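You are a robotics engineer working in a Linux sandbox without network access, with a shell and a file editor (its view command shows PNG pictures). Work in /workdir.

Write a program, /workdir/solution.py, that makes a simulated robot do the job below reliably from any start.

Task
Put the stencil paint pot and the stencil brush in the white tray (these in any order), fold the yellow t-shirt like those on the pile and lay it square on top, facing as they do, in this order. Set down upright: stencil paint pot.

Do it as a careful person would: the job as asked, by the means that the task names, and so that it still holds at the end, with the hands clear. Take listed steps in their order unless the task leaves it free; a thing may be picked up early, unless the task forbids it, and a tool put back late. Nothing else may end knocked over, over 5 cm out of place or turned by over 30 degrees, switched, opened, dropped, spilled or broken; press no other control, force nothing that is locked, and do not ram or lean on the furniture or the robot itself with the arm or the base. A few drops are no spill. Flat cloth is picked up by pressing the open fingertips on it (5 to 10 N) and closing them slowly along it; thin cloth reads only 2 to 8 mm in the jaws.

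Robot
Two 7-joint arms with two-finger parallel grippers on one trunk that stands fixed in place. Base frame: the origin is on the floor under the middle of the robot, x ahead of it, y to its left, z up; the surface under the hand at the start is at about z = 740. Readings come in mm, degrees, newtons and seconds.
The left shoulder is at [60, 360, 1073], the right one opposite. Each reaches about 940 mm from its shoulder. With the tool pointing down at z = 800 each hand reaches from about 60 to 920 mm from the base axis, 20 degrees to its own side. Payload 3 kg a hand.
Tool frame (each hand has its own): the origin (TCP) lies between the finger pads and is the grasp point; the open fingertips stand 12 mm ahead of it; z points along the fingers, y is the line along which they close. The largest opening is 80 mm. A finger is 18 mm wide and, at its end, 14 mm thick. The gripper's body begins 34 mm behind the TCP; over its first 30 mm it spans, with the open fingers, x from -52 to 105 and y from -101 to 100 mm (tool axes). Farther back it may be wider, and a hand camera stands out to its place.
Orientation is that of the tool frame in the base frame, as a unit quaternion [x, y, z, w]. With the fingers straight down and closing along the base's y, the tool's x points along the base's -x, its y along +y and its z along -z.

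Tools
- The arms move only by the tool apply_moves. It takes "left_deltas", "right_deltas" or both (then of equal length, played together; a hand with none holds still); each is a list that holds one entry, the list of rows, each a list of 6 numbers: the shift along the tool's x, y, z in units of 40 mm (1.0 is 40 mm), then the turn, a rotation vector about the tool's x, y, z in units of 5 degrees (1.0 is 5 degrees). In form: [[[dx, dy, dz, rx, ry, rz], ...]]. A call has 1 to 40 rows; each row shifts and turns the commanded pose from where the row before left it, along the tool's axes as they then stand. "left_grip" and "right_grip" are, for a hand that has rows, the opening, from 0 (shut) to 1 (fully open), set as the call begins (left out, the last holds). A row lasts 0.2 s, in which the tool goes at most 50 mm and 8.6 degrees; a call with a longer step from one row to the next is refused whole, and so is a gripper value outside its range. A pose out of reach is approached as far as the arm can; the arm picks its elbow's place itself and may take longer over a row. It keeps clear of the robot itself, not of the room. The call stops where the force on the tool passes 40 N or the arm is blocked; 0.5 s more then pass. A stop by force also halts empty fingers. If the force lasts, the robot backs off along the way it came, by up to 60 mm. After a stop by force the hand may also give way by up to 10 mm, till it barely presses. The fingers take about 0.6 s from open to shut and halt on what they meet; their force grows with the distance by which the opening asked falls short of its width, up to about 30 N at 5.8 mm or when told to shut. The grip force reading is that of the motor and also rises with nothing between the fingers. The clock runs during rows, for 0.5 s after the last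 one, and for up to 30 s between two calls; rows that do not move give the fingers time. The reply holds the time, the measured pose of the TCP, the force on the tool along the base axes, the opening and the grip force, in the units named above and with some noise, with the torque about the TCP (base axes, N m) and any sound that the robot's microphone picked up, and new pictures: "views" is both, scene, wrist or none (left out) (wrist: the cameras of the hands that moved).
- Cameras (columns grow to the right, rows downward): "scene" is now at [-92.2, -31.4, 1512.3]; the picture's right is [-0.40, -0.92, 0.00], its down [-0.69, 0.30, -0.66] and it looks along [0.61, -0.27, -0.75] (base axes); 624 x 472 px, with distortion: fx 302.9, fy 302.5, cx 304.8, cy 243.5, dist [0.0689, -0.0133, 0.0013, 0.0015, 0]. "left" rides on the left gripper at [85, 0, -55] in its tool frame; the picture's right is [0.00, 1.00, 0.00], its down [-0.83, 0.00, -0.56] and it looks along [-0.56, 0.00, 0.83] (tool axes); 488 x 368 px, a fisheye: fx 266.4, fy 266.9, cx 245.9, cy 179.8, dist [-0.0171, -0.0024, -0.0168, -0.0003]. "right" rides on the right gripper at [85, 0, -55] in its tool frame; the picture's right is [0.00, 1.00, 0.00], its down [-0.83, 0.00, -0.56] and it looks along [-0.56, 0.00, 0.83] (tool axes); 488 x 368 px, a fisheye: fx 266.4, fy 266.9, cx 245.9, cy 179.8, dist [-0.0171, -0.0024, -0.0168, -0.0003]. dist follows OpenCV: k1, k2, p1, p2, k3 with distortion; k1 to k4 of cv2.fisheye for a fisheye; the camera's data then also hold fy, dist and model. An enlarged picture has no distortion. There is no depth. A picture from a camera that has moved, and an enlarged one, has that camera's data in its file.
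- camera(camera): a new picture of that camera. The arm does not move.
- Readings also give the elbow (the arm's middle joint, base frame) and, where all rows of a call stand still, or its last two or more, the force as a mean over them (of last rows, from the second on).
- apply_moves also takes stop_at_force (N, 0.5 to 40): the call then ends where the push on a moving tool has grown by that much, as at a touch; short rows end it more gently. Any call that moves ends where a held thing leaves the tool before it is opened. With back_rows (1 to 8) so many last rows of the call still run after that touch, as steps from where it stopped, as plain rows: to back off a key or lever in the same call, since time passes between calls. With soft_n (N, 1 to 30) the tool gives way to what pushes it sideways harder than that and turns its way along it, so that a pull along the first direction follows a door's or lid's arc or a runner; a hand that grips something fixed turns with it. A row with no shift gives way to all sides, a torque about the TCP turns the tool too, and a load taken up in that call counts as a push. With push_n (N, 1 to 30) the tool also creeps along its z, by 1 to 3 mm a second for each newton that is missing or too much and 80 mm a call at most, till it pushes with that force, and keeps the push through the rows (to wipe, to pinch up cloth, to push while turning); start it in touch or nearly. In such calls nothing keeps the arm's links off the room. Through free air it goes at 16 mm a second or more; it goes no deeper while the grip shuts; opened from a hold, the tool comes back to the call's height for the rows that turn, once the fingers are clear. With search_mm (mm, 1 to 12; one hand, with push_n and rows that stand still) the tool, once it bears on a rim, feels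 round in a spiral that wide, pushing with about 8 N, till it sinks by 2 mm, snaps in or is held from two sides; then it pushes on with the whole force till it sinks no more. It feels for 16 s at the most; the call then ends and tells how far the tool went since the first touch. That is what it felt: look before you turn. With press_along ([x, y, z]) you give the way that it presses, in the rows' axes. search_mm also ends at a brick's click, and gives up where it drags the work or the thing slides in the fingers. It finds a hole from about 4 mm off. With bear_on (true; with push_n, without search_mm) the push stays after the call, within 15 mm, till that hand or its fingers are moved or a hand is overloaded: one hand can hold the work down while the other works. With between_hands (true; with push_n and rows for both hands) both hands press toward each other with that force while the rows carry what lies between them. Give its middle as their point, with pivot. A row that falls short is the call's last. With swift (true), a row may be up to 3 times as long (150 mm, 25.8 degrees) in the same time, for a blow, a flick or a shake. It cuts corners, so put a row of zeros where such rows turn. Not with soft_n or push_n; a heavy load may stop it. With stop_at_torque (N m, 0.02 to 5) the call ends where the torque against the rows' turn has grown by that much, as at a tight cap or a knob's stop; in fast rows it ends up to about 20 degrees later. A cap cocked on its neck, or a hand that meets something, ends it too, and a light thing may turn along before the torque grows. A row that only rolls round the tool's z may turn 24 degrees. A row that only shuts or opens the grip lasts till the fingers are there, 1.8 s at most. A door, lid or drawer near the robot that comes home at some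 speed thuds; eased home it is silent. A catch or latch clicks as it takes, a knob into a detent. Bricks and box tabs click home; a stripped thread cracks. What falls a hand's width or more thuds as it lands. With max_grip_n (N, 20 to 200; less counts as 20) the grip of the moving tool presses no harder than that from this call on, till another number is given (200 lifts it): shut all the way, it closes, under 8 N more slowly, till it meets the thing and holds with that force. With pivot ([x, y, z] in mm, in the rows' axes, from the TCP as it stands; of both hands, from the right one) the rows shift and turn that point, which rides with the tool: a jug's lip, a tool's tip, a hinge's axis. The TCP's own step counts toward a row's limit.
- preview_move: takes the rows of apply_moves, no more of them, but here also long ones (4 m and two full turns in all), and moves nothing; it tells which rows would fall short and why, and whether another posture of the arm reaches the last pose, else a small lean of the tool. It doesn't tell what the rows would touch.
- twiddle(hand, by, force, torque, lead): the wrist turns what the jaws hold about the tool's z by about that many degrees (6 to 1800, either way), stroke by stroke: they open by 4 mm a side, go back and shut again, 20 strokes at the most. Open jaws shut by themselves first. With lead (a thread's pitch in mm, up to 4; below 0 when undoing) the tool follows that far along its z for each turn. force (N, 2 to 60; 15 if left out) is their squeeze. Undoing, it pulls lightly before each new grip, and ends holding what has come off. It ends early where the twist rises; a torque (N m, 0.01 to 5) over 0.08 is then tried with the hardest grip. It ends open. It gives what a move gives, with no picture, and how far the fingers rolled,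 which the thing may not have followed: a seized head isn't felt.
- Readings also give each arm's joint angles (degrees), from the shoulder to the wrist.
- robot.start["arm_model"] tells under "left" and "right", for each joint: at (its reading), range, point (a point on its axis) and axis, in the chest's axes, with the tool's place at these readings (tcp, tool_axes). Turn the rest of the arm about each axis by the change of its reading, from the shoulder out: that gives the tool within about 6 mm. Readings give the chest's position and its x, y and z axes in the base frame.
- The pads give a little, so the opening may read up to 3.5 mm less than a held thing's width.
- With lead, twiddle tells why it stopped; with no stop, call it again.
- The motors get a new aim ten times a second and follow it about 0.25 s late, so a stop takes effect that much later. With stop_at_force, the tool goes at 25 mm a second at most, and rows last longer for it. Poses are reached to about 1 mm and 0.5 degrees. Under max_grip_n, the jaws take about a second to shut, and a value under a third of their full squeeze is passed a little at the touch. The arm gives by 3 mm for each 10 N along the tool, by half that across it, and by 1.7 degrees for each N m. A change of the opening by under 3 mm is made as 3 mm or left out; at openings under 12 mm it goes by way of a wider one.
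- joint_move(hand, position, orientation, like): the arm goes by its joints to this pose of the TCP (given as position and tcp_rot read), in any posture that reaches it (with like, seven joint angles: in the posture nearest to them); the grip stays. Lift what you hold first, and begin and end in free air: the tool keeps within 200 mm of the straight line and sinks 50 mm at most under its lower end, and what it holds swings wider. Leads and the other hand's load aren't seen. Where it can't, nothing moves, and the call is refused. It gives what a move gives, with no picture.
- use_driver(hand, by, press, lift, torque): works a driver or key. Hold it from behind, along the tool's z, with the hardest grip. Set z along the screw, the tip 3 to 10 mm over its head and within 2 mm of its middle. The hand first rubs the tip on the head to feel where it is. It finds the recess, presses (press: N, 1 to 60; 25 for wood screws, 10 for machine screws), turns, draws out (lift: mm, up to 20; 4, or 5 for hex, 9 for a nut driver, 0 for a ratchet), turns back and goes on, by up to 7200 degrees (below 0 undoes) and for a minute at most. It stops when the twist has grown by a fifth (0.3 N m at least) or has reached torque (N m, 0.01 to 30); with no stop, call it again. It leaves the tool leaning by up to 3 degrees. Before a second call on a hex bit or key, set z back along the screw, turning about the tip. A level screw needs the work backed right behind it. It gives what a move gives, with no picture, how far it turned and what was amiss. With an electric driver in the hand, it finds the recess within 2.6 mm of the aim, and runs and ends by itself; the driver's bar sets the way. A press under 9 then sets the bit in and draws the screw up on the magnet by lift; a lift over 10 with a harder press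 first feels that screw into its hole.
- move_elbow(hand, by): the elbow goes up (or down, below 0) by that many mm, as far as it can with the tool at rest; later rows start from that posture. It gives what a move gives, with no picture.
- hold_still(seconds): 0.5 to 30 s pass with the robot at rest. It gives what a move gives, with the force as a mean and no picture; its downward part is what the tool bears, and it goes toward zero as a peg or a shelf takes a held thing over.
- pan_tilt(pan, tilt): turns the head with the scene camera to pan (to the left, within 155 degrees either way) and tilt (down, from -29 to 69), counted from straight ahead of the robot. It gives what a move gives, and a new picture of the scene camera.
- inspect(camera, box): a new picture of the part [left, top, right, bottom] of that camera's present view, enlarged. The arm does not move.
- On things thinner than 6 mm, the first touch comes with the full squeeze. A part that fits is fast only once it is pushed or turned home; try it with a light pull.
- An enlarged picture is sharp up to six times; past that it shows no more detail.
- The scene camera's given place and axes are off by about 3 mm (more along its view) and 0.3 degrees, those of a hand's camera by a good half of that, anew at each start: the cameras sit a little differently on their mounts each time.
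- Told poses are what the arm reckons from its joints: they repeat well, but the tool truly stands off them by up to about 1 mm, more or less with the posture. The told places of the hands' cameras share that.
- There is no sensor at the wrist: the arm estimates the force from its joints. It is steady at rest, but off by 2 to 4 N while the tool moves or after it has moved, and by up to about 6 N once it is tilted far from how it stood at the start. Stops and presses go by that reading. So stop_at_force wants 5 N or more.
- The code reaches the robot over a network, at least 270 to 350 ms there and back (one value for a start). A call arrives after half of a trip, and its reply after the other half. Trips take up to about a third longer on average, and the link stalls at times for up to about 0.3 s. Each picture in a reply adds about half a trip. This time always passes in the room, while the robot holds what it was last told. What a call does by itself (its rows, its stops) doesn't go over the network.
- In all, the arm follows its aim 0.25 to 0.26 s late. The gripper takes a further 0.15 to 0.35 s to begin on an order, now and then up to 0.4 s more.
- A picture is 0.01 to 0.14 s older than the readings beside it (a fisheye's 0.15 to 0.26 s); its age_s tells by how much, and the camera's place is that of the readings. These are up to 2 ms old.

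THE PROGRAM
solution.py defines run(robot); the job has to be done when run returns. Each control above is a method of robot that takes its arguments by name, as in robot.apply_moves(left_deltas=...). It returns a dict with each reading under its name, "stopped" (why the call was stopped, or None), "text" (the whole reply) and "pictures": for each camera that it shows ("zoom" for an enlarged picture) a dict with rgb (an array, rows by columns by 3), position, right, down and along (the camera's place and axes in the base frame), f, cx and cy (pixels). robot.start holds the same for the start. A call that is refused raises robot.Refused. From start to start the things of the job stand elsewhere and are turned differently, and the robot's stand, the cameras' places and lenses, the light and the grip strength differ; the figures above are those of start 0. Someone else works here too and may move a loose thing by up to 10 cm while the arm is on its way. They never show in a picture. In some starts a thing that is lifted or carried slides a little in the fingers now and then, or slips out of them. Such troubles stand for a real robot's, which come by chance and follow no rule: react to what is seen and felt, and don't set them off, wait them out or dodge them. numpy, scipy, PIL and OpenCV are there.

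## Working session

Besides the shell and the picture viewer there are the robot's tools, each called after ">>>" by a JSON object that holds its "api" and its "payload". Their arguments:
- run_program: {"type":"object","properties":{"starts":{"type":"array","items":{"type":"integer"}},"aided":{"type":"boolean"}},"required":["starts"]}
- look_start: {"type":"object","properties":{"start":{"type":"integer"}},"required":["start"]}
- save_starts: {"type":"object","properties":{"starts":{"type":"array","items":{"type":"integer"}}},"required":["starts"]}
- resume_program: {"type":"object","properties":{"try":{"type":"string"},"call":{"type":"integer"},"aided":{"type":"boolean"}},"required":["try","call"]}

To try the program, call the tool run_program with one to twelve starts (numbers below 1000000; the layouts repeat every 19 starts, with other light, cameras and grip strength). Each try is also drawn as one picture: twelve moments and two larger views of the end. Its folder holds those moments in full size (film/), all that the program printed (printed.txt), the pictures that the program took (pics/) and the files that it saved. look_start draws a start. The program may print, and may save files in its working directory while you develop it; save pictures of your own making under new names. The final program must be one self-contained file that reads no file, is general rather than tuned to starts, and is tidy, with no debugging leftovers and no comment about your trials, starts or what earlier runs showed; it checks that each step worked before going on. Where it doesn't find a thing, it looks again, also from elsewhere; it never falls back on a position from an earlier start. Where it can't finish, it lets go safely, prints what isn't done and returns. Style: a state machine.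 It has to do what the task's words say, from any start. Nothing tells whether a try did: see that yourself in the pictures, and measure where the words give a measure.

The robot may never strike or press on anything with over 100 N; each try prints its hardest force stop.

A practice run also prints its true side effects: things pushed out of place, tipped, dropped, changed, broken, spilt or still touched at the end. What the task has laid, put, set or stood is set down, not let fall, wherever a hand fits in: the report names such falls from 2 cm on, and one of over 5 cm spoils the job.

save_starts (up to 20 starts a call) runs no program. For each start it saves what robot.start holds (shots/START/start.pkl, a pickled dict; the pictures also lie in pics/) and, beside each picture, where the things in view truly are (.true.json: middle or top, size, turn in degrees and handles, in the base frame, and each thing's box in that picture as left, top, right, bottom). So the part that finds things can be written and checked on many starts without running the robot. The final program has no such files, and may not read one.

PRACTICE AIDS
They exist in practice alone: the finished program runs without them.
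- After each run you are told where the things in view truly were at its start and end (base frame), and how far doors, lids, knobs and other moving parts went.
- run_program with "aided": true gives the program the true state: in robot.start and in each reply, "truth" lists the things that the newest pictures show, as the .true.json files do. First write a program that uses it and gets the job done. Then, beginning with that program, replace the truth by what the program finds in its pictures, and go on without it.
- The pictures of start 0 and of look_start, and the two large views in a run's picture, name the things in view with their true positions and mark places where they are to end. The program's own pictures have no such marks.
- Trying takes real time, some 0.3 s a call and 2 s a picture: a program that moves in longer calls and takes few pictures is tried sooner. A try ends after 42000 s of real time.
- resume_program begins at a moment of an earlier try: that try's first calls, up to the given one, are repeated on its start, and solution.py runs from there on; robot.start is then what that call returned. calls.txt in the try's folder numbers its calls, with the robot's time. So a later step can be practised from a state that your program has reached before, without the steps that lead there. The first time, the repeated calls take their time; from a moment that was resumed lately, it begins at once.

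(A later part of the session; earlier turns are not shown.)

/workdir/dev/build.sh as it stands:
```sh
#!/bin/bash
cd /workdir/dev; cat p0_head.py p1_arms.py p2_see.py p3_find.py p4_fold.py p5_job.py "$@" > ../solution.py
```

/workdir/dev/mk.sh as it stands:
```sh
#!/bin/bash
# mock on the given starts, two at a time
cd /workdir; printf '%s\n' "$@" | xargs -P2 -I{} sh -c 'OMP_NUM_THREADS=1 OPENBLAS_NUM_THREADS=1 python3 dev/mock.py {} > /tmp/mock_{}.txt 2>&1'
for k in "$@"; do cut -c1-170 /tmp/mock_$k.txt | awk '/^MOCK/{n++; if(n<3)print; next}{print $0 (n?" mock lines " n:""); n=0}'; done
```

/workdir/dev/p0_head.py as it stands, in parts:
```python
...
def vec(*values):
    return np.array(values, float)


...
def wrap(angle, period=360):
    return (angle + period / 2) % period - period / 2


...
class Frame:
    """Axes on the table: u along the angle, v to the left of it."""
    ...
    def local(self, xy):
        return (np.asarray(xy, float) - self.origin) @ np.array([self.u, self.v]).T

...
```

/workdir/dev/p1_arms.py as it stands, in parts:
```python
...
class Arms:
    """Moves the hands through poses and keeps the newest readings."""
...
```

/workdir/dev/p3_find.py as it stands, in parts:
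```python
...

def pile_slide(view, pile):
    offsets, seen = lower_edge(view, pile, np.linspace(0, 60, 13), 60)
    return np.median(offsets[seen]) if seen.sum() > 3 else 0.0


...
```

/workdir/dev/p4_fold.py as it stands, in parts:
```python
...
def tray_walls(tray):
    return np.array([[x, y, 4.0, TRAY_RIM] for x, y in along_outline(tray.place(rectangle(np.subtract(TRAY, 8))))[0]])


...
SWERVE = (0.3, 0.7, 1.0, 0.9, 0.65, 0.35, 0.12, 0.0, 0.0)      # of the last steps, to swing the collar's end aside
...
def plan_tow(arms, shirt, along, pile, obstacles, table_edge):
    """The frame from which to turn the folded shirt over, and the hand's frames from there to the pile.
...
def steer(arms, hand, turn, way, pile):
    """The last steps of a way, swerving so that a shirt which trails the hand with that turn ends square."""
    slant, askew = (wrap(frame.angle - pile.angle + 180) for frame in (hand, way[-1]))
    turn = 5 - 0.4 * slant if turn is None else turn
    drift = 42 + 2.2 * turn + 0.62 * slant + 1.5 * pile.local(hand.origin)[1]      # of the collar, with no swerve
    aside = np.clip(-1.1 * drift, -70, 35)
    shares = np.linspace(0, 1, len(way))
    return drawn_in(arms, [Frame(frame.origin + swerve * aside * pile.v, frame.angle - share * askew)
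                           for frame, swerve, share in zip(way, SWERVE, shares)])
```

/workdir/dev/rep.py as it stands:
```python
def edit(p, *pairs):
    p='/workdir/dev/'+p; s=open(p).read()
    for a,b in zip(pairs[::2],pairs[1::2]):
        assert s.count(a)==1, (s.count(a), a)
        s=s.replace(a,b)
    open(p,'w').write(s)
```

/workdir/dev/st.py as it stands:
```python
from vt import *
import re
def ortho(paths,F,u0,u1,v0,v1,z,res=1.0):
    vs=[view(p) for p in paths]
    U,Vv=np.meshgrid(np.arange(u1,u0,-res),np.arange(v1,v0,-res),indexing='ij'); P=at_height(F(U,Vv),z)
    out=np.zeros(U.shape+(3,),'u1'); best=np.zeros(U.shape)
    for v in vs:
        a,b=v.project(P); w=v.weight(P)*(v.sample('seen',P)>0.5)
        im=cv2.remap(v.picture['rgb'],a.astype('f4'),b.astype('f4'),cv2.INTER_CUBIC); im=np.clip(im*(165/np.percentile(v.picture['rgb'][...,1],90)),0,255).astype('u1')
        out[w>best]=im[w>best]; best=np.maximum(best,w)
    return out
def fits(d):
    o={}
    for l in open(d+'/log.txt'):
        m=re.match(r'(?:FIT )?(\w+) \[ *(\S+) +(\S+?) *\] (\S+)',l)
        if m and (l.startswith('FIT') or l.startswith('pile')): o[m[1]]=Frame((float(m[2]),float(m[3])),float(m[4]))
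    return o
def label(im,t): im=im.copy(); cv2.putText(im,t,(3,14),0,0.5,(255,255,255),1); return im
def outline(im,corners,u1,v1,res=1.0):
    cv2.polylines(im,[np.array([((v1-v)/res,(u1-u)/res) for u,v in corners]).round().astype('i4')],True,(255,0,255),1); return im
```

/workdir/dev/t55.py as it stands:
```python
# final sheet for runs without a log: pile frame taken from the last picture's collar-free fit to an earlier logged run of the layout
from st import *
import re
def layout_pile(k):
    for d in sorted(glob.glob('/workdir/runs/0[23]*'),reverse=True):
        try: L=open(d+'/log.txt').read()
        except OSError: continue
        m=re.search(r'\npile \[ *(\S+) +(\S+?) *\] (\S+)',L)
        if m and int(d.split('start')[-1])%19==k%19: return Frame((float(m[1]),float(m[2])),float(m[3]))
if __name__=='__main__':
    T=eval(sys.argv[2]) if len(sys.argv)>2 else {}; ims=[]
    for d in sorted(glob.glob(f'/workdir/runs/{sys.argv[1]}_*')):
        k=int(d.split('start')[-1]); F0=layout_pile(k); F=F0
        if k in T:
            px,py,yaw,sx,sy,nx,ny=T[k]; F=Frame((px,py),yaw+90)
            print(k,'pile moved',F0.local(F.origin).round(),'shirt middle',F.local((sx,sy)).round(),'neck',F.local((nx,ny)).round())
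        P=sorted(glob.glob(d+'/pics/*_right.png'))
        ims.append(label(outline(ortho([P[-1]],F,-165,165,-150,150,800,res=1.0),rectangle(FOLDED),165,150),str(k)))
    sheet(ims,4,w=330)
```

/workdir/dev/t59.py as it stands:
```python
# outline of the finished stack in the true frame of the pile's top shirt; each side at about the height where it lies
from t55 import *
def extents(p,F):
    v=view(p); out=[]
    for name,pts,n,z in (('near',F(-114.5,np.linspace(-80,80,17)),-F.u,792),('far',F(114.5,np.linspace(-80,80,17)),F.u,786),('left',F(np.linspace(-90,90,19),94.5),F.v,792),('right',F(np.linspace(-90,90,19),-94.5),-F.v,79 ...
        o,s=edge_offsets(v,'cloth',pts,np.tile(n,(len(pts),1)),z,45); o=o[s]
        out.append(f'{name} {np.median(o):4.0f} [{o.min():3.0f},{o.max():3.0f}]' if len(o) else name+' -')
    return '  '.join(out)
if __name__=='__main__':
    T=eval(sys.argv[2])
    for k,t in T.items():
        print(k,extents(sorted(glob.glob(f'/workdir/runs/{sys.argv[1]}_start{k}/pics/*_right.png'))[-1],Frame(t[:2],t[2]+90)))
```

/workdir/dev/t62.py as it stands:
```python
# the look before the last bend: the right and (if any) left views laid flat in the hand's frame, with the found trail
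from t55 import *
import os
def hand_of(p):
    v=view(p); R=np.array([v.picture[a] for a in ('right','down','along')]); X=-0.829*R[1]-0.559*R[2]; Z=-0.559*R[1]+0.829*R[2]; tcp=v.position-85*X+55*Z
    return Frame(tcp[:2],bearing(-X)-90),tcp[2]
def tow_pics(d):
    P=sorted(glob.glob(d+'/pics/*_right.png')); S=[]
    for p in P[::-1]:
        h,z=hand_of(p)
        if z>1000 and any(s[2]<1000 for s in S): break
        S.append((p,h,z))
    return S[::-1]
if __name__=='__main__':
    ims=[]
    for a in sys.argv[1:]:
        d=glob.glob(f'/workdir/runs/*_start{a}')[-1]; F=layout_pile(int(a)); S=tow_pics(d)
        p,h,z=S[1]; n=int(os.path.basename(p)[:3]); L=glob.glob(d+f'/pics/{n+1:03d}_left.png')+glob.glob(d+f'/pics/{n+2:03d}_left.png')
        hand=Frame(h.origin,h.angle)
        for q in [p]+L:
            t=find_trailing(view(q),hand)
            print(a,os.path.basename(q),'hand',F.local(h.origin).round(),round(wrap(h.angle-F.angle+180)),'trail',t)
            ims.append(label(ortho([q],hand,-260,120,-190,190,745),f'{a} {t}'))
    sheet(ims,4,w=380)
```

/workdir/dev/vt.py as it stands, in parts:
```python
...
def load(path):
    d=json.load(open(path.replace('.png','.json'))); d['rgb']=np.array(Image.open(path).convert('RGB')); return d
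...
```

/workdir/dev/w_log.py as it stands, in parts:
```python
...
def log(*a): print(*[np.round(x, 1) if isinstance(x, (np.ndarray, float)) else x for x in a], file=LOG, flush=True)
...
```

```bash
cd /workdir/dev; cat > t72.py <<'E'
# planned tow ways by layout: radius along the way before the look, against the measured drift
from t62 import *
import pickle
class A:
    shoulder={'left':vec(60,360,1073),'right':vec(60,-360,1073)}
    radius=Arms.radius; outward=Arms.outward
R=np.load('/tmp/R71.npy'); W={}
for l in range(19):
    for d in sorted(glob.glob('/workdir/runs/0[23]*'),reverse=True):
        if int(d.split('start')[-1])%19!=l: continue
        try: f=fits(d); L=open(d+'/log.txt').read()
        except OSError: continue
        m=re.findall(r'\ntray \[ *(\S+) +(\S+?) *\] (\S+)',L)
        if 'pile' in f and 'package' in f and m: break
    tray=Frame([float(x) for x in m[-1][:2]],float(m[-1][2])); P=f['pile']
    start,way=plan_tow(A(),f['package'],229,P,tray_walls(tray),260.)
    W[l]=(P.origin,P.angle,[(w.origin,w.angle) for w in way])
    pre=way[:-len(SWERVE)]; r=A().radius('right',[w.origin for w in pre]); sl=[wrap(w.angle-P.angle+90)+90 for w in pre]
    print('L%-2d'%l,'drift %4.0f'%R[R[:,0]==l][:,5].mean(),'r',r[::-3][:6].round().astype(int),'slant',np.round([w.angle-pre[-1].angle for w in pre][::-3][:6]).astype(int),'at',P.local(pre[-1].origin).round(),flush=True)
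pickle.dump(W,open('/tmp/W72.pkl','wb'))
E
python3 t72.py
```

```text
L0  drift    4 r [783 840 860 868 871 868] slant [ 0 24 36 45 55 64] at [101. -32.]
L1  drift    4 r [632 706 753 781 800 810] slant [ 0 27 44 57 70 82] at [ 95. -33.]
L2  drift   -1 r [732 800 836 852 859 858] slant [ 0 27 44 56 67 79] at [ 95. -33.]
L3  drift   34 r [878 878 878 878 878 878] slant [ 0  4  8 13 18 24] at [66.  1.]
L4  drift  -32 r [809 844 836 812 786 759] slant [ 0 26 39 44 50 55] at [ 95. -33.]
L5  drift    1 r [691 763 805 828 841 846] slant [ 0 27 44 57 70 82] at [ 95. -33.]
L6  drift   22 r [878 878 878 878 878 878] slant [ 0  4  8 13 18 25] at [ 95. -12.]
L7  drift    2 r [643 696 710 705 698 688] slant [ 0 26 41 48 55 63] at [ 95. -33.]
L8  drift   -7 r [746 808 835 842 841 833] slant [ 0 27 43 54 65 75] at [ 95. -33.]
L9  drift  -19 r [785 816 804 776 749 724] slant [ 0 26 37 39 41 43] at [ 95. -33.]
L10 drift   -6 r [649 680 668 641 616 595] slant [ 0 26 37 39 41 43] at [ 95. -33.]
L11 drift   -0 r [728 779 790 782 771 757] slant [ 0 26 41 48 55 63] at [ 95. -33.]
L12 drift  -18 r [811 863 875 868 856 840] slant [ 0 26 41 49 57 65] at [ 95. -33.]
L13 drift    3 r [753 823 863 878 878 878] slant [ 0 28 46 58 64 72] at [ 95. -33.]
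L14 drift   -1 r [632 666 659 637 616 597] slant [ 0 26 37 41 44 47] at [ 95. -33.]
L15 drift   -4 r [806 852 859 846 828 803] slant [ 0 26 42 52 61 70] at [ 95. -33.]
L16 drift   -1 r [735 804 840 857 866 867] slant [ 0 27 43 55 66 77] at [ 95. -33.]
L17 drift  -21 r [781 829 836 824 809 790] slant [ 0 26 41 48 55 63] at [ 95. -33.]
L18 drift   -4 r [649 716 750 765 773 775] slant [ 0 26 43 54 64 74] at [ 95. -33.]
```

```bash
cd /workdir/dev; cat > /tmp/ed.py <<'E'
from rep import edit
edit('p4_fold.py', 'drift = 42 +', 'drift = 44 +')
edit('p3_find.py', '''def pile_slide(view, pile):
''', '''def pile_slide(view, pile):
    """How far the pile's top shirt has been drawn out of its frame."""
''')
E
PYTHONPATH=. python3 /tmp/ed.py; ./build.sh; cd ..; diff dev/old/solution_037.py solution.py; awk 'length>120' solution.py; python3 -m pyflakes solution.py 2>&1 | head; dev/mk.sh 368 370 378 383; cp solution.py dev/old/solution_039.py
```

```text
652a653,657
> def lower_edge(view, pile, v, reach):
>     """How far the pile's lower edge has come out of its frame at each v, and where that was seen."""
>     return edge_offsets(view, 'cloth', pile(-FOLDED[0] / 2, v), np.tile(-pile.u, (len(v), 1)), PILE_TOP - 8, reach)
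> 
> 
654,656c659,660
<     """How far the pile's lower edge has come out of its frame."""
<     points = pile(-FOLDED[0] / 2, np.linspace(0, 60, 13))
<     offsets, seen = edge_offsets(view, 'cloth', points, np.tile(-pile.u, (len(points), 1)), PILE_TOP - 8, 60)
---
>     """How far the pile's top shirt has been drawn out of its frame."""
>     offsets, seen = lower_edge(view, pile, np.linspace(0, 60, 13), 60)
659a664,677
> def follow_pile(view, top):
>     """The frame of the pile's top shirt, by its lower edge and the lower half of its print."""
>     v = np.linspace(-50, 50, 21)
>     offsets, seen = lower_edge(view, top, v, 25)
>     if seen.mean() < 0.8:
>         return top
>     slope, out = np.polyfit(v[seen], offsets[seen], 1)
>     edge = top.moved(-FOLDED[0] / 2 - out, 0, np.degrees(np.arctan(slope)))
>     plane = Map([view], edge, (10, 40), (-90, 90), PILE_TOP, cell=2.0)
>     red = plane['red']
>     aside = np.average(plane.v, weights=red) if red.sum() > 100 else 0.0
>     return edge.moved(FOLDED[0] / 2, aside)
> 
> 
891c909
<     drift = 42 + 2.2 * turn + 0.62 * slant + 1.5 * pile.local(hand.origin)[1]      # of the collar, with no swerve
---
>     drift = 44 + 2.2 * turn + 0.62 * slant + 1.5 * pile.local(hand.origin)[1]      # of the collar, with no swerve
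922c940
<         self.slid = 0.0                          # how far the top of the pile has been drawn along
---
>         self.top = None                          # the pile's top shirt, which may be drawn along
923a942
>         self.pushed_back = False
1373c1392
<         self.pile = self.look_at_pile(self.pile, outline) or self.search_pile(outline)
---
>         self.pile = self.top = self.look_at_pile(self.pile, outline) or self.search_pile(outline)
1419,1420c1438,1440
<     def top_of_pile(self):
<         return self.pile.moved(-self.slid, 0)
---
>     def gone_along(self, frame):
>         """A frame that was planned on the pile, where its top shirt has taken it."""
>         return self.top.moved(*self.pile.local(frame.origin), frame.angle - self.pile.angle)
1426c1446
<         to_end = length(frame.origin - self.top_of_pile()(TOW_END, 0))
---
>         to_end = length(frame.origin - self.top(TOW_END, 0))
1432c1452
<         poses = [self.at_edge(frame, -self.lift / 4, self.tow_height(frame) + self.lift, -15) for frame in frames]
---
>         poses = [self.at_edge(frame, -self.lift / 3, self.tow_height(frame) + self.lift, -15) for frame in frames]
1458c1478,1479
<         slid = pile_slide(self.tow_along(self.tow_way[:1]), self.top_of_pile())
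---
>         view = self.tow_along(drawn_in(self.arms, [self.gone_along(self.tow_way[0])]))
>         slid = pile_slide(view, self.top)
1460,1462c1481,1482
<             self.slid += slid
<             self.lift = min(self.lift + 40, 75) if self.slid > 12 else 0.0
<             self.tow_way = [frame.moved(slid, 0) for frame in self.tow_way]
---
>             self.top = self.top.moved(-slid, 0)
>             self.lift = 0.0 if self.top.near(self.pile, 12, 5) else min(self.lift + 40, 75)
1464a1485,1486
>         if self.lift:
>             self.top = follow_pile(view, self.top)
1469c1491
<         arms, at, pile = self.arms, self.at_edge, self.top_of_pile()
---
>         arms, at, pile = self.arms, self.at_edge, self.top
1480c1502
<         arms, pile = self.arms, self.top_of_pile()
---
>         arms, pile = self.arms, self.top
1490,1492c1512,1514
<         view = self.look_down('right', self.top_of_pile().origin, 1050, grip=OPEN)
<         self.slid += pile_slide(view, self.top_of_pile())
<         if self.slid > 18:
---
>         view = self.look_down('right', self.top.origin, 1050, grip=OPEN)
>         self.top = self.top.moved(-pile_slide(view, self.top), 0)
>         if not self.top.near(self.pile, 25 if self.pushed_back else 18, 6):
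1501c1523
<         arms, edge = self.arms, self.pile.moved(-FOLDED[0] / 2 - FINGER_WIDTH / 2, 0)
---
>         arms = self.arms
1503,1504c1525,1526
<         def at(u, dz=0):
<             return dict(right=pose(edge(u, 0), PILE_TOP + dz, edge.angle))
---
>         def before(frame, gap, dz=0):
>             return dict(right=pose(frame(-(FOLDED[0] + FINGER_WIDTH) / 2 - gap, 0), PILE_TOP + dz, frame.angle))
1506,1509c1528,1531
<         arms.move(at(-self.slid - 15, 90), at(-self.slid - 15), grip=OPEN, step=30)
<         arms.move(at(0), step=6)
<         self.slid = 0.0
<         arms.move(at(-20, 5), at(-20, 120), step=25)
---
>         arms.move(before(self.top, 15, 90), before(self.top, 15), grip=OPEN, step=30)
>         arms.move(before(self.top, 0), before(self.pile, 0), step=6)
>         self.top, self.pushed_back = self.pile, True
>         arms.move(before(self.pile, 20, 5), before(self.pile, 20, 120), step=25)
python3.13: No module named pyflakes
Stopping: the t-shirt does not lie square on the pile
Not done: lay the t-shirt square on the pile
start 368 calls 101 t 207 elbow y (410, 62, 1396) z (1103, 9, 'left')
Stopping: the t-shirt does not lie square on the pile
Not done: lay the t-shirt square on the pile
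start 370 calls 106 t 221 elbow y (409, 69, 1396) z (1108, 37, 'right')
Stopping: the t-shirt does not lie square on the pile
Not done: lay the t-shirt square on the pile
start 378 calls 106 t 219 elbow y (387, 67, 1398) z (1102, 84, 'right')
Stopping: the t-shirt does not lie square on the pile
Not done: lay the t-shirt square on the pile
start 383 calls 104 t 218 elbow y (371, 65, 1399) z (1077, 82, 'right')
```

>>> {"api": "run_program", "payload": {"starts": [368,369,370,371,372,373,374,375,376,377,378,379]}}

```text
start 368: the program ran to its end; ended at 247 s after 99 calls; force stops 0; side effects: none; picture: runs/039_start368/film.png
truly, at the start (base frame, mm): stencil paint pot middle [657.0, 348.0, 766.0], turned 115.0 degrees; white tray inside top [799.0, 147.0, 744.0], turned 121.0 degrees; stencil brush middle [608.0, 134.0, 782.0], turned 122.0 degrees; yellow t-shirt middle [626.0, -244.0, 742.0], its own corners (two of the hem, then the upper outer ends) [[379.0, -102.0, 742.0], [413.0, -434.0, 742.0], [766.0, -483.0, 743.0], [714.0, 19.0, 743.0]], the middle of its top edge [828.0, -223.0, 742.0], 100% lying open; white tray middle [799.0, 147.0, 760.0], turned 121.0 degrees
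truly, at the end (base frame, mm): stencil paint pot middle [822.0, 117.0, 770.0], turned 115.0 degrees; white tray inside top [799.0, 147.0, 744.0], turned 121.0 degrees; stencil brush middle [805.0, 199.0, 786.0], turned 128.0 degrees; yellow t-shirt middle [517.0, -650.0, 793.0], its own corners (two of the hem, then the upper outer ends) [[604.0, -610.0, 784.0], [607.0, -685.0, 791.0], [539.0, -610.0, 790.0], [568.0, -707.0, 804.0]], the middle of its top edge [639.0, -634.0, 780.0], 28% lying open; folded yellow t-shirt middle [523.0, -647.0, 771.0], turned -83.0 degrees; folded yellow t-shirt middle [536.0, -638.0, 750.0], turned -86.0 degrees; white tray middle [799.0, 147.0, 760.0], turned 121.0 degrees
Done.

start 369: the program ran to its end; ended at 272 s after 111 calls; force stops 0; side effects: none; picture: runs/039_start369/film.png
truly, at the start (base frame, mm): stencil paint pot middle [432.0, -70.0, 766.0], turned -68.0 degrees; white tray inside top [739.0, 61.0, 744.0], turned -83.0 degrees; stencil brush middle [530.0, 246.0, 782.0], turned 38.0 degrees; yellow t-shirt middle [743.0, -323.0, 742.0], its own corners (two of the hem, then the upper outer ends) [[504.0, -168.0, 742.0], [520.0, -501.0, 742.0], [870.0, -570.0, 743.0], [846.0, -66.0, 743.0]], the middle of its top edge [946.0, -314.0, 742.0], 100% lying open; white tray middle [739.0, 61.0, 760.0], turned -83.0 degrees; folded yellow t-shirt middle [616.0, -688.0, 771.0], turned -95.0 degrees; folded yellow t-shirt middle [626.0, -690.0, 750.0], turned -98.0 degrees
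truly, at the end (base frame, mm): stencil paint pot middle [747.0, 30.0, 770.0], turned -128.0 degrees; white tray inside top [739.0, 61.0, 744.0], turned -83.0 degrees; stencil brush middle [762.0, 102.0, 786.0], turned 42.0 degrees; yellow t-shirt middle [609.0, -689.0, 793.0], its own corners (two of the hem, then the upper outer ends) [[712.0, -680.0, 788.0], [700.0, -739.0, 794.0], [630.0, -649.0, 790.0], [640.0, -759.0, 801.0]], the middle of its top edge [722.0, -708.0, 784.0], 27% lying open; folded yellow t-shirt middle [616.0, -688.0, 771.0], turned -95.0 degrees; folded yellow t-shirt middle [626.0, -690.0, 750.0], turned -98.0 degrees
Setback: the stencil paint pot slipped from the fingers
Done.

start 370: the program ran to its end; ended at 247 s after 100 calls; force stops 0; side effects: none; picture: runs/039_start370/film.png
truly, at the start (base frame, mm): stencil paint pot middle [482.0, 235.0, 766.0], turned -61.0 degrees; white tray inside top [712.0, 219.0, 744.0], turned -81.0 degrees; stencil brush middle [418.0, 282.0, 782.0], turned -26.0 degrees; yellow t-shirt middle [649.0, -182.0, 742.0], its own corners (two of the hem, then the upper outer ends) [[415.0, -19.0, 742.0], [420.0, -352.0, 742.0], [767.0, -433.0, 743.0], [759.0, 72.0, 743.0]], the middle of its top edge [852.0, -179.0, 742.0], 100% lying open; white tray middle [712.0, 219.0, 760.0], turned -81.0 degrees
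truly, at the end (base frame, mm): stencil paint pot middle [721.0, 186.0, 770.0], turned -57.0 degrees; white tray inside top [712.0, 219.0, 744.0], turned -81.0 degrees; stencil brush middle [733.0, 263.0, 786.0], turned -26.0 degrees; yellow t-shirt middle [678.0, -682.0, 794.0], its own corners (two of the hem, then the upper outer ends) [[737.0, -599.0, 789.0], [779.0, -660.0, 791.0], [674.0, -632.0, 791.0], [749.0, -709.0, 801.0]], the middle of its top edge [771.0, -609.0, 783.0], 28% lying open; folded yellow t-shirt middle [692.0, -670.0, 771.0], turned -56.0 degrees; folded yellow t-shirt middle [697.0, -664.0, 750.0], turned -58.0 degrees; white tray middle [712.0, 219.0, 760.0], turned -81.0 degrees
Done.

start 371: the program ran to its end; ended at 243 s after 95 calls; force stops 0; side effects: none; picture: runs/039_start371/film.png
truly, at the start (base frame, mm): stencil paint pot middle [502.0, 141.0, 766.0], turned -115.0 degrees; white tray inside top [725.0, 142.0, 744.0], turned -78.0 degrees; stencil brush middle [563.0, 131.0, 782.0], turned 163.0 degrees; yellow t-shirt middle [666.0, -267.0, 742.0], its own corners (two of the hem, then the upper outer ends) [[406.0, -150.0, 742.0], [473.0, -476.0, 742.0], [829.0, -491.0, 743.0], [726.0, 3.0, 743.0]], the middle of its top edge [865.0, -226.0, 742.0], 100% lying open; white tray middle [725.0, 142.0, 760.0], turned -78.0 degrees
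truly, at the end (base frame, mm): stencil paint pot middle [710.0, 101.0, 770.0], turned -122.0 degrees; white tray inside top [725.0, 142.0, 744.0], turned -78.0 degrees; stencil brush middle [743.0, 188.0, 786.0], turned 168.0 degrees; yellow t-shirt middle [555.0, -655.0, 795.0], its own corners (two of the hem, then the upper outer ends) [[634.0, -587.0, 790.0], [661.0, -639.0, 791.0], [553.0, -614.0, 792.0], [618.0, -687.0, 809.0]], the middle of its top edge [652.0, -595.0, 783.0], 27% lying open; folded yellow t-shirt middle [554.0, -647.0, 771.0], turned -58.0 degrees; folded yellow t-shirt middle [559.0, -642.0, 750.0], turned -60.0 degrees; white tray middle [725.0, 142.0, 760.0], turned -78.0 degrees
Done.

start 372: the program ran to its end; ended at 275 s after 112 calls; force stops 0; side effects: none; picture: runs/039_start372/film.png
truly, at the start (base frame, mm): stencil paint pot middle [639.0, 10.0, 766.0], turned 168.0 degrees; white tray inside top [767.0, 199.0, 744.0], turned -112.0 degrees; stencil brush middle [508.0, 241.0, 782.0], turned 101.0 degrees; yellow t-shirt middle [696.0, -222.0, 742.0], its own corners (two of the hem, then the upper outer ends) [[440.0, -97.0, 742.0], [496.0, -425.0, 742.0], [852.0, -451.0, 743.0], [767.0, 46.0, 743.0]], the middle of its top edge [896.0, -187.0, 742.0], 100% lying open; white tray middle [767.0, 199.0, 760.0], turned -112.0 degrees; folded yellow t-shirt middle [625.0, -636.0, 771.0], turned -76.0 degrees; folded yellow t-shirt middle [635.0, -624.0, 750.0], turned -79.0 degrees
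truly, at the end (base frame, mm): stencil paint pot middle [760.0, 167.0, 770.0], turned 175.0 degrees; white tray inside top [767.0, 199.0, 744.0], turned -112.0 degrees; stencil brush middle [756.0, 247.0, 786.0], turned 104.0 degrees; yellow t-shirt middle [621.0, -645.0, 794.0], its own corners (two of the hem, then the upper outer ends) [[711.0, -587.0, 783.0], [727.0, -689.0, 787.0], [627.0, -588.0, 794.0], [676.0, -705.0, 805.0]], the middle of its top edge [735.0, -624.0, 778.0], 27% lying open; folded yellow t-shirt middle [617.0, -638.0, 771.0], turned -75.0 degrees; folded yellow t-shirt middle [635.0, -624.0, 750.0], turned -79.0 degrees; white tray middle [767.0, 199.0, 760.0], turned -112.0 degrees
Setback: the stencil paint pot slipped from the fingers
Done.

start 373: the program ran to its end; ended at 259 s after 99 calls; force stops 0; side effects: none; picture: runs/039_start373/film.png
truly, at the start (base frame, mm): stencil paint pot middle [455.0, 146.0, 766.0], turned 61.0 degrees; white tray inside top [719.0, 194.0, 744.0], turned -69.0 degrees; stencil brush middle [702.0, 20.0, 782.0], turned -135.0 degrees; yellow t-shirt middle [748.0, -288.0, 742.0], its own corners (two of the hem, then the upper outer ends) [[504.0, -142.0, 742.0], [532.0, -474.0, 742.0], [884.0, -530.0, 743.0], [841.0, -27.0, 743.0]], the middle of its top edge [950.0, -271.0, 742.0], 100% lying open; white tray middle [719.0, 194.0, 760.0], turned -69.0 degrees
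truly, at the end (base frame, mm): stencil paint pot middle [731.0, 161.0, 770.0], turned 62.0 degrees; white tray inside top [719.0, 194.0, 744.0], turned -69.0 degrees; stencil brush middle [733.0, 242.0, 786.0], turned -136.0 degrees; yellow t-shirt middle [704.0, -666.0, 794.0], its own corners (two of the hem, then the upper outer ends) [[775.0, -602.0, 783.0], [802.0, -681.0, 791.0], [711.0, -632.0, 800.0], [767.0, -713.0, 797.0]], the middle of its top edge [821.0, -629.0, 777.0], 28% lying open; folded yellow t-shirt middle [708.0, -666.0, 771.0], turned -77.0 degrees; folded yellow t-shirt middle [718.0, -654.0, 750.0], turned -79.0 degrees; white tray middle [719.0, 194.0, 760.0], turned -69.0 degrees
Done.

start 374: the program ran to its end; ended at 243 s after 99 calls; force stops 0; side effects: none; picture: runs/039_start374/film.png
truly, at the start (base frame, mm): stencil paint pot middle [520.0, 82.0, 766.0], turned -129.0 degrees; white tray inside top [683.0, 113.0, 744.0], turned -79.0 degrees; stencil brush middle [620.0, 295.0, 782.0], turned -145.0 degrees; yellow t-shirt middle [681.0, -292.0, 742.0], its own corners (two of the hem, then the upper outer ends) [[444.0, -133.0, 742.0], [455.0, -466.0, 742.0], [804.0, -540.0, 743.0], [787.0, -36.0, 743.0]], the middle of its top edge [884.0, -285.0, 742.0], 100% lying open; white tray middle [683.0, 113.0, 760.0], turned -79.0 degrees
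truly, at the end (base frame, mm): stencil paint pot middle [691.0, 80.0, 770.0], turned -134.0 degrees; white tray inside top [683.0, 113.0, 744.0], turned -79.0 degrees; stencil brush middle [701.0, 159.0, 786.0], turned -146.0 degrees; yellow t-shirt middle [606.0, -712.0, 794.0], its own corners (two of the hem, then the upper outer ends) [[709.0, -727.0, 793.0], [682.0, -777.0, 792.0], [636.0, -692.0, 795.0], [616.0, -781.0, 800.0]], the middle of its top edge [713.0, -752.0, 782.0], 28% lying open; folded yellow t-shirt middle [607.0, -716.0, 771.0], turned -113.0 degrees; folded yellow t-shirt middle [616.0, -711.0, 750.0], turned -116.0 degrees; white tray middle [683.0, 113.0, 760.0], turned -79.0 degrees
Done.

start 375: the program ran to its end; ended at 266 s after 100 calls; force stops 0; side effects: none; picture: runs/039_start375/film.png
truly, at the start (base frame, mm): stencil paint pot middle [637.0, -23.0, 766.0], turned 65.0 degrees; white tray inside top [681.0, 295.0, 744.0], turned -145.0 degrees; stencil brush middle [486.0, -1.0, 782.0], turned 99.0 degrees; yellow t-shirt middle [672.0, -275.0, 742.0], its own corners (two of the hem, then the upper outer ends) [[417.0, -148.0, 742.0], [470.0, -476.0, 742.0], [826.0, -505.0, 743.0], [745.0, -7.0, 743.0]], the middle of its top edge [872.0, -242.0, 742.0], 100% lying open; white tray middle [681.0, 295.0, 760.0], turned -145.0 degrees
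truly, at the end (base frame, mm): stencil paint pot middle [656.0, 276.0, 770.0], turned 63.0 degrees; stencil brush middle [697.0, 342.0, 786.0], turned 103.0 degrees; yellow t-shirt middle [536.0, -643.0, 794.0], its own corners (two of the hem, then the upper outer ends) [[595.0, -555.0, 787.0], [634.0, -645.0, 788.0], [554.0, -587.0, 793.0], [601.0, -676.0, 801.0]], the middle of its top edge [642.0, -590.0, 779.0], 29% lying open; folded yellow t-shirt middle [534.0, -635.0, 771.0], turned -62.0 degrees; folded yellow t-shirt middle [541.0, -631.0, 750.0], turned -65.0 degrees; white tray middle [681.0, 295.0, 760.0], turned -145.0 degrees
Done.

start 376: the program ran to its end; ended at 261 s after 107 calls; force stops 0; side effects: none; picture: runs/039_start376/film.png
truly, at the start (base frame, mm): stencil paint pot middle [534.0, 64.0, 766.0], turned -176.0 degrees; white tray inside top [826.0, 153.0, 744.0], turned -79.0 degrees; stencil brush middle [494.0, 182.0, 782.0], turned -126.0 degrees; yellow t-shirt middle [729.0, -266.0, 742.0], its own corners (two of the hem, then the upper outer ends) [[520.0, -72.0, 742.0], [479.0, -402.0, 742.0], [812.0, -530.0, 743.0], [874.0, -29.0, 743.0]], the middle of its top edge [931.0, -290.0, 742.0], 100% lying open
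truly, at the end (base frame, mm): stencil paint pot middle [827.0, 134.0, 770.0], turned 141.0 degrees; white tray inside top [826.0, 153.0, 744.0], turned -79.0 degrees; stencil brush middle [843.0, 196.0, 786.0], turned -120.0 degrees; yellow t-shirt middle [671.0, -698.0, 794.0], its own corners (two of the hem, then the upper outer ends) [[749.0, -626.0, 790.0], [794.0, -739.0, 788.0], [682.0, -671.0, 795.0], [723.0, -754.0, 798.0]], the middle of its top edge [787.0, -681.0, 783.0], 28% lying open; folded yellow t-shirt middle [690.0, -695.0, 771.0], turned -73.0 degrees; folded yellow t-shirt middle [693.0, -684.0, 750.0], turned -73.0 degrees
Done.

start 377: the program ran to its end; ended at 259 s after 103 calls; force stops 0; side effects: none; picture: runs/039_start377/film.png
truly, at the start (base frame, mm): stencil paint pot middle [534.0, -41.0, 766.0], turned -77.0 degrees; white tray inside top [646.0, 127.0, 744.0], turned -155.0 degrees; stencil brush middle [706.0, -57.0, 782.0], turned -21.0 degrees; yellow t-shirt middle [753.0, -383.0, 742.0], its own corners (two of the hem, then the upper outer ends) [[507.0, -239.0, 742.0], [538.0, -567.0, 741.0], [891.0, -624.0, 743.0], [844.0, -122.0, 743.0]], the middle of its top edge [955.0, -365.0, 742.0], 100% lying open; white tray middle [646.0, 127.0, 760.0], turned -155.0 degrees
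truly, at the end (base frame, mm): stencil paint pot middle [623.0, 115.0, 770.0], turned -73.0 degrees; white tray inside top [646.0, 127.0, 744.0], turned -155.0 degrees; stencil brush middle [670.0, 173.0, 786.0], turned -25.0 degrees; yellow t-shirt middle [608.0, -657.0, 792.0], its own corners (two of the hem, then the upper outer ends) [[716.0, -654.0, 788.0], [691.0, -720.0, 793.0], [637.0, -631.0, 790.0], [625.0, -730.0, 798.0]], the middle of its top edge [716.0, -691.0, 784.0], 28% lying open; folded yellow t-shirt middle [618.0, -662.0, 771.0], turned -105.0 degrees; folded yellow t-shirt middle [627.0, -661.0, 750.0], turned -107.0 degrees; white tray middle [646.0, 127.0, 760.0], turned -155.0 degrees
Done.

start 378: the program ran to its end; ended at 253 s after 101 calls; force stops 0; side effects: none; picture: runs/039_start378/film.png
truly, at the start (base frame, mm): stencil paint pot middle [592.0, 117.0, 766.0], turned -104.0 degrees; white tray inside top [744.0, 296.0, 744.0], turned 160.0 degrees; stencil brush middle [514.0, 212.0, 782.0], turned -119.0 degrees; yellow t-shirt middle [681.0, -260.0, 742.0], its own corners (two of the hem, then the upper outer ends) [[433.0, -120.0, 742.0], [469.0, -451.0, 742.0], [823.0, -499.0, 743.0], [767.0, 3.0, 743.0]], the middle of its top edge [883.0, -238.0, 742.0], 100% lying open; white tray middle [744.0, 296.0, 760.0], turned 160.0 degrees
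truly, at the end (base frame, mm): stencil paint pot middle [776.0, 286.0, 770.0], turned -176.0 degrees; white tray inside top [744.0, 296.0, 744.0], turned 160.0 degrees; stencil brush middle [716.0, 341.0, 786.0], turned -121.0 degrees; yellow t-shirt middle [664.0, -667.0, 794.0], its own corners (two of the hem, then the upper outer ends) [[747.0, -595.0, 787.0], [771.0, -681.0, 790.0], [664.0, -609.0, 790.0], [716.0, -715.0, 797.0]], the middle of its top edge [771.0, -636.0, 783.0], 27% lying open; folded yellow t-shirt middle [678.0, -659.0, 771.0], turned -71.0 degrees; folded yellow t-shirt middle [692.0, -646.0, 750.0], turned -75.0 degrees; white tray middle [744.0, 296.0, 760.0], turned 160.0 degrees
Done.

start 379: the program ran to its end; ended at 251 s after 101 calls; force stops 0; side effects: none; picture: runs/039_start379/film.png
truly, at the start (base frame, mm): stencil paint pot middle [571.0, 301.0, 766.0], turned -41.0 degrees; white tray inside top [774.0, 205.0, 744.0], turned -103.0 degrees; stencil brush middle [494.0, 78.0, 782.0], turned 169.0 degrees; yellow t-shirt middle [689.0, -230.0, 742.0], its own corners (two of the hem, then the upper outer ends) [[460.0, -61.0, 742.0], [456.0, -394.0, 742.0], [801.0, -483.0, 743.0], [807.0, 21.0, 743.0]], the middle of its top edge [892.0, -232.0, 742.0], 100% lying open; white tray middle [774.0, 205.0, 760.0], turned -103.0 degrees
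truly, at the end (base frame, mm): stencil paint pot middle [767.0, 172.0, 770.0], turned -47.0 degrees; white tray inside top [774.0, 205.0, 744.0], turned -103.0 degrees; stencil brush middle [753.0, 249.0, 786.0], turned 175.0 degrees; yellow t-shirt middle [569.0, -521.0, 794.0], its own corners (two of the hem, then the upper outer ends) [[668.0, -479.0, 791.0], [662.0, -571.0, 792.0], [591.0, -483.0, 796.0], [602.0, -581.0, 797.0]], the middle of its top edge [676.0, -516.0, 785.0], 27% lying open; folded yellow t-shirt middle [583.0, -522.0, 771.0], turned -91.0 degrees; folded yellow t-shirt middle [593.0, -520.0, 750.0], turned -93.0 degrees; white tray middle [774.0, 205.0, 760.0], turned -103.0 degrees
Done.
```

```bash
cd /workdir/dev; cmp ../solution.py old/solution_039.py && echo same
T="{368:(523,-647,-83,517,-650,639,-634),369:(616,-688,-95,609,-689,722,-708),370:(692,-670,-56,678,-682,771,-609),371:(554,-647,-58,555,-655,652,-595),372:(617,-638,-75,621,-645,735,-624),373:(708,-666,-77,704,-666,821,-629),374:(607,-716,-113,606,-712,713,-752),375:(534,-635,-62,536,-643,642,-590),376:(690,-695,-73,671,-698,787,-681),377:(618,-662,-105,608,-657,716,-691),378:(678,-659,-71,664,-667,771,-636),379:(583,-522,-91,569,-521,676,-516)}"
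rm -f /tmp/m.png; python3 t55.py 039 "$T"; python3 t59.py 039 "$T"
```

```text
same
368 pile moved [-4. -0.] shirt middle [-6. -2.] neck [117.  -1.]
369 pile moved [-1. -2.] shirt middle [-7. -2.] neck [107. -11.]
370 pile moved [-3.  1.] shirt middle [-18.  -2.] neck [100.   6.]
371 pile moved [-2. -0.] shirt middle [-3. -7.] neck [111.  -8.]
372 pile moved [-13.   1.] shirt middle [ 2. -8.] neck [118. -17.]
373 pile moved [-2. -5.] shirt middle [-4.  1.] neck [118.  11.]
374 pile moved [-1. -2.] shirt middle [-2.  3.] neck [112.   8.]
375 pile moved [-2.  1.] shirt middle [-2. -8.] neck [116. -11.]
376 pile moved [-3. -2.] shirt middle [-19.   3.] neck [ 97. -15.]
377 pile moved [-1. -5.] shirt middle [-11.   2.] neck [102.  -3.]
378 pile moved [-4. -1.] shirt middle [-16.  -3.] neck [95. -9.]
379 pile moved [-2. -3.] shirt middle [-14.   1.] neck [93.  8.]
368 near   -1 [ -8,  2]  far   -1 [ -4,  4]  left    1 [ -1,  5]  right    0 [ -5,  2]
369 near   -4 [-11,  0]  far   -4 [ -7,  3]  left   -2 [ -9,  6]  right   -2 [ -9,  2]
370 near   12 [  4, 15]  far  -15 [-19, -7]  left   -2 [-13,  4]  right    0 [-12,  5]
371 near   -2 [-16,  1]  far   -5 [-12,  5]  left   -7 [-14, -6]  right    5 [  1, 11]
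372 near   -2 [-25, -1]  far   -3 [-19,  6]  left  -11 [-15, -8]  right    7 [ -1, 10]
373 near   -4 [-18, -1]  far   -1 [ -9, 12]  left   -1 [ -5,  5]  right   -2 [ -8,  0]
374 near   -2 [-12, -1]  far   -5 [ -7,  1]  left    8 [  5,  9]  right   -4 [ -8, -2]
375 near   -2 [-15,  2]  far   -3 [ -6,  1]  left   -8 [ -9, -7]  right   11 [  4, 15]
376 near    8 [  1, 15]  far   -8 [-30,  2]  left   -2 [-17,  6]  right    8 [ -3, 10]
377 near   -3 [ -8, -1]  far   -8 [-12,  3]  left    2 [ -1,  7]  right   -1 [ -7,  1]
378 near    6 [ -3,  9]  far  -12 [-20, -4]  left   -6 [-10,  1]  right    4 [  0,  4]
379 near    3 [-11,  7]  far  -11 [-21,  0]  left    6 [  5,  7]  right   -3 [ -9,  0]
```

View /tmp/m.png

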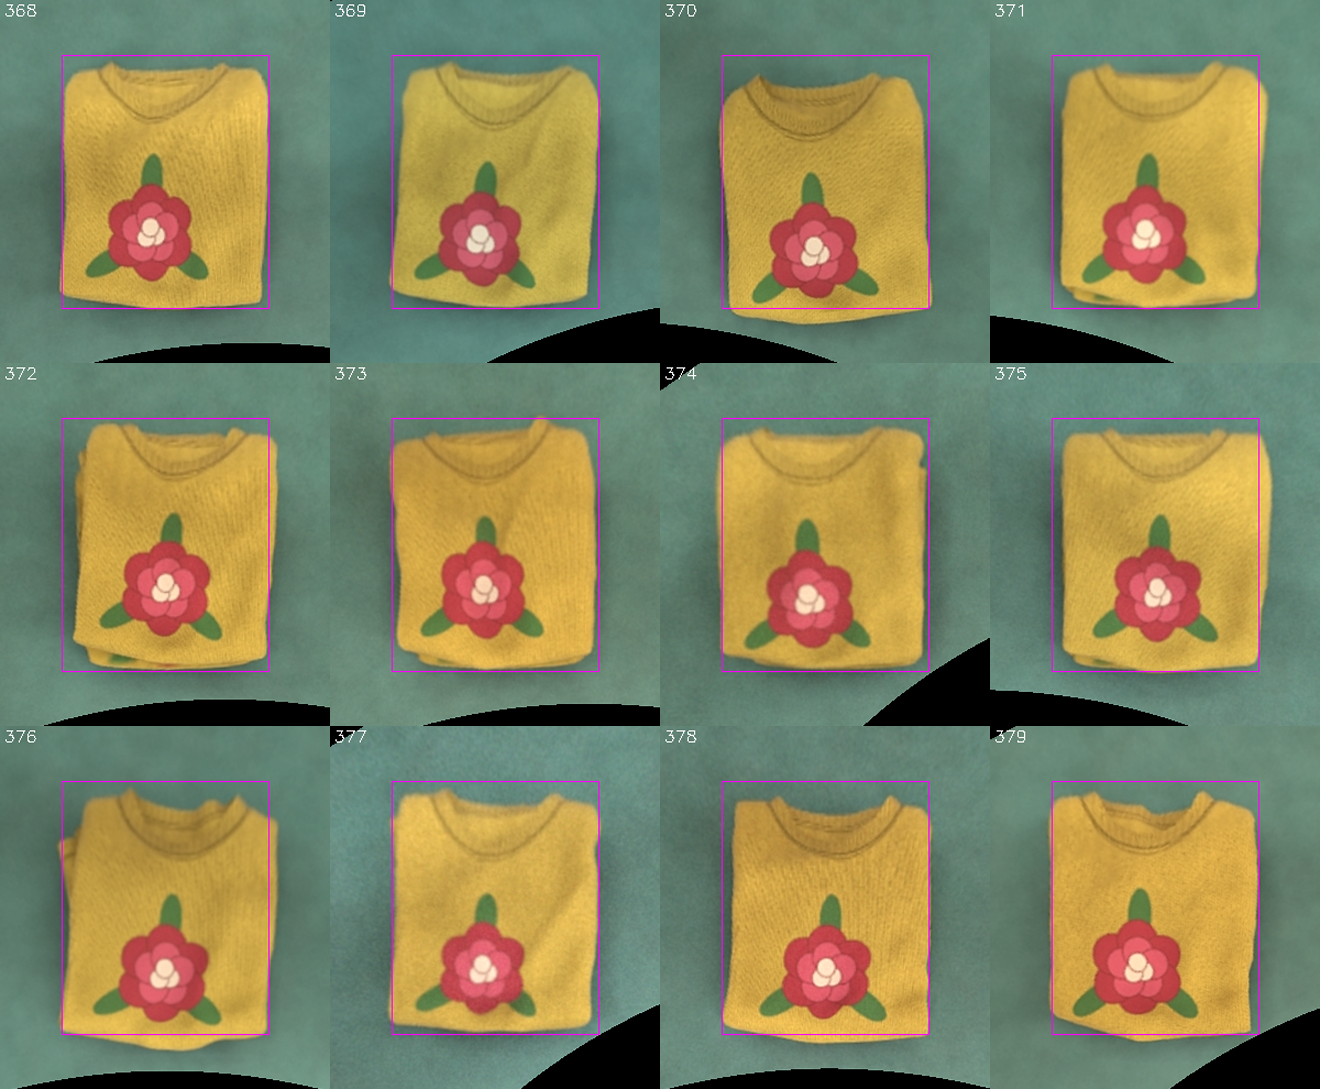

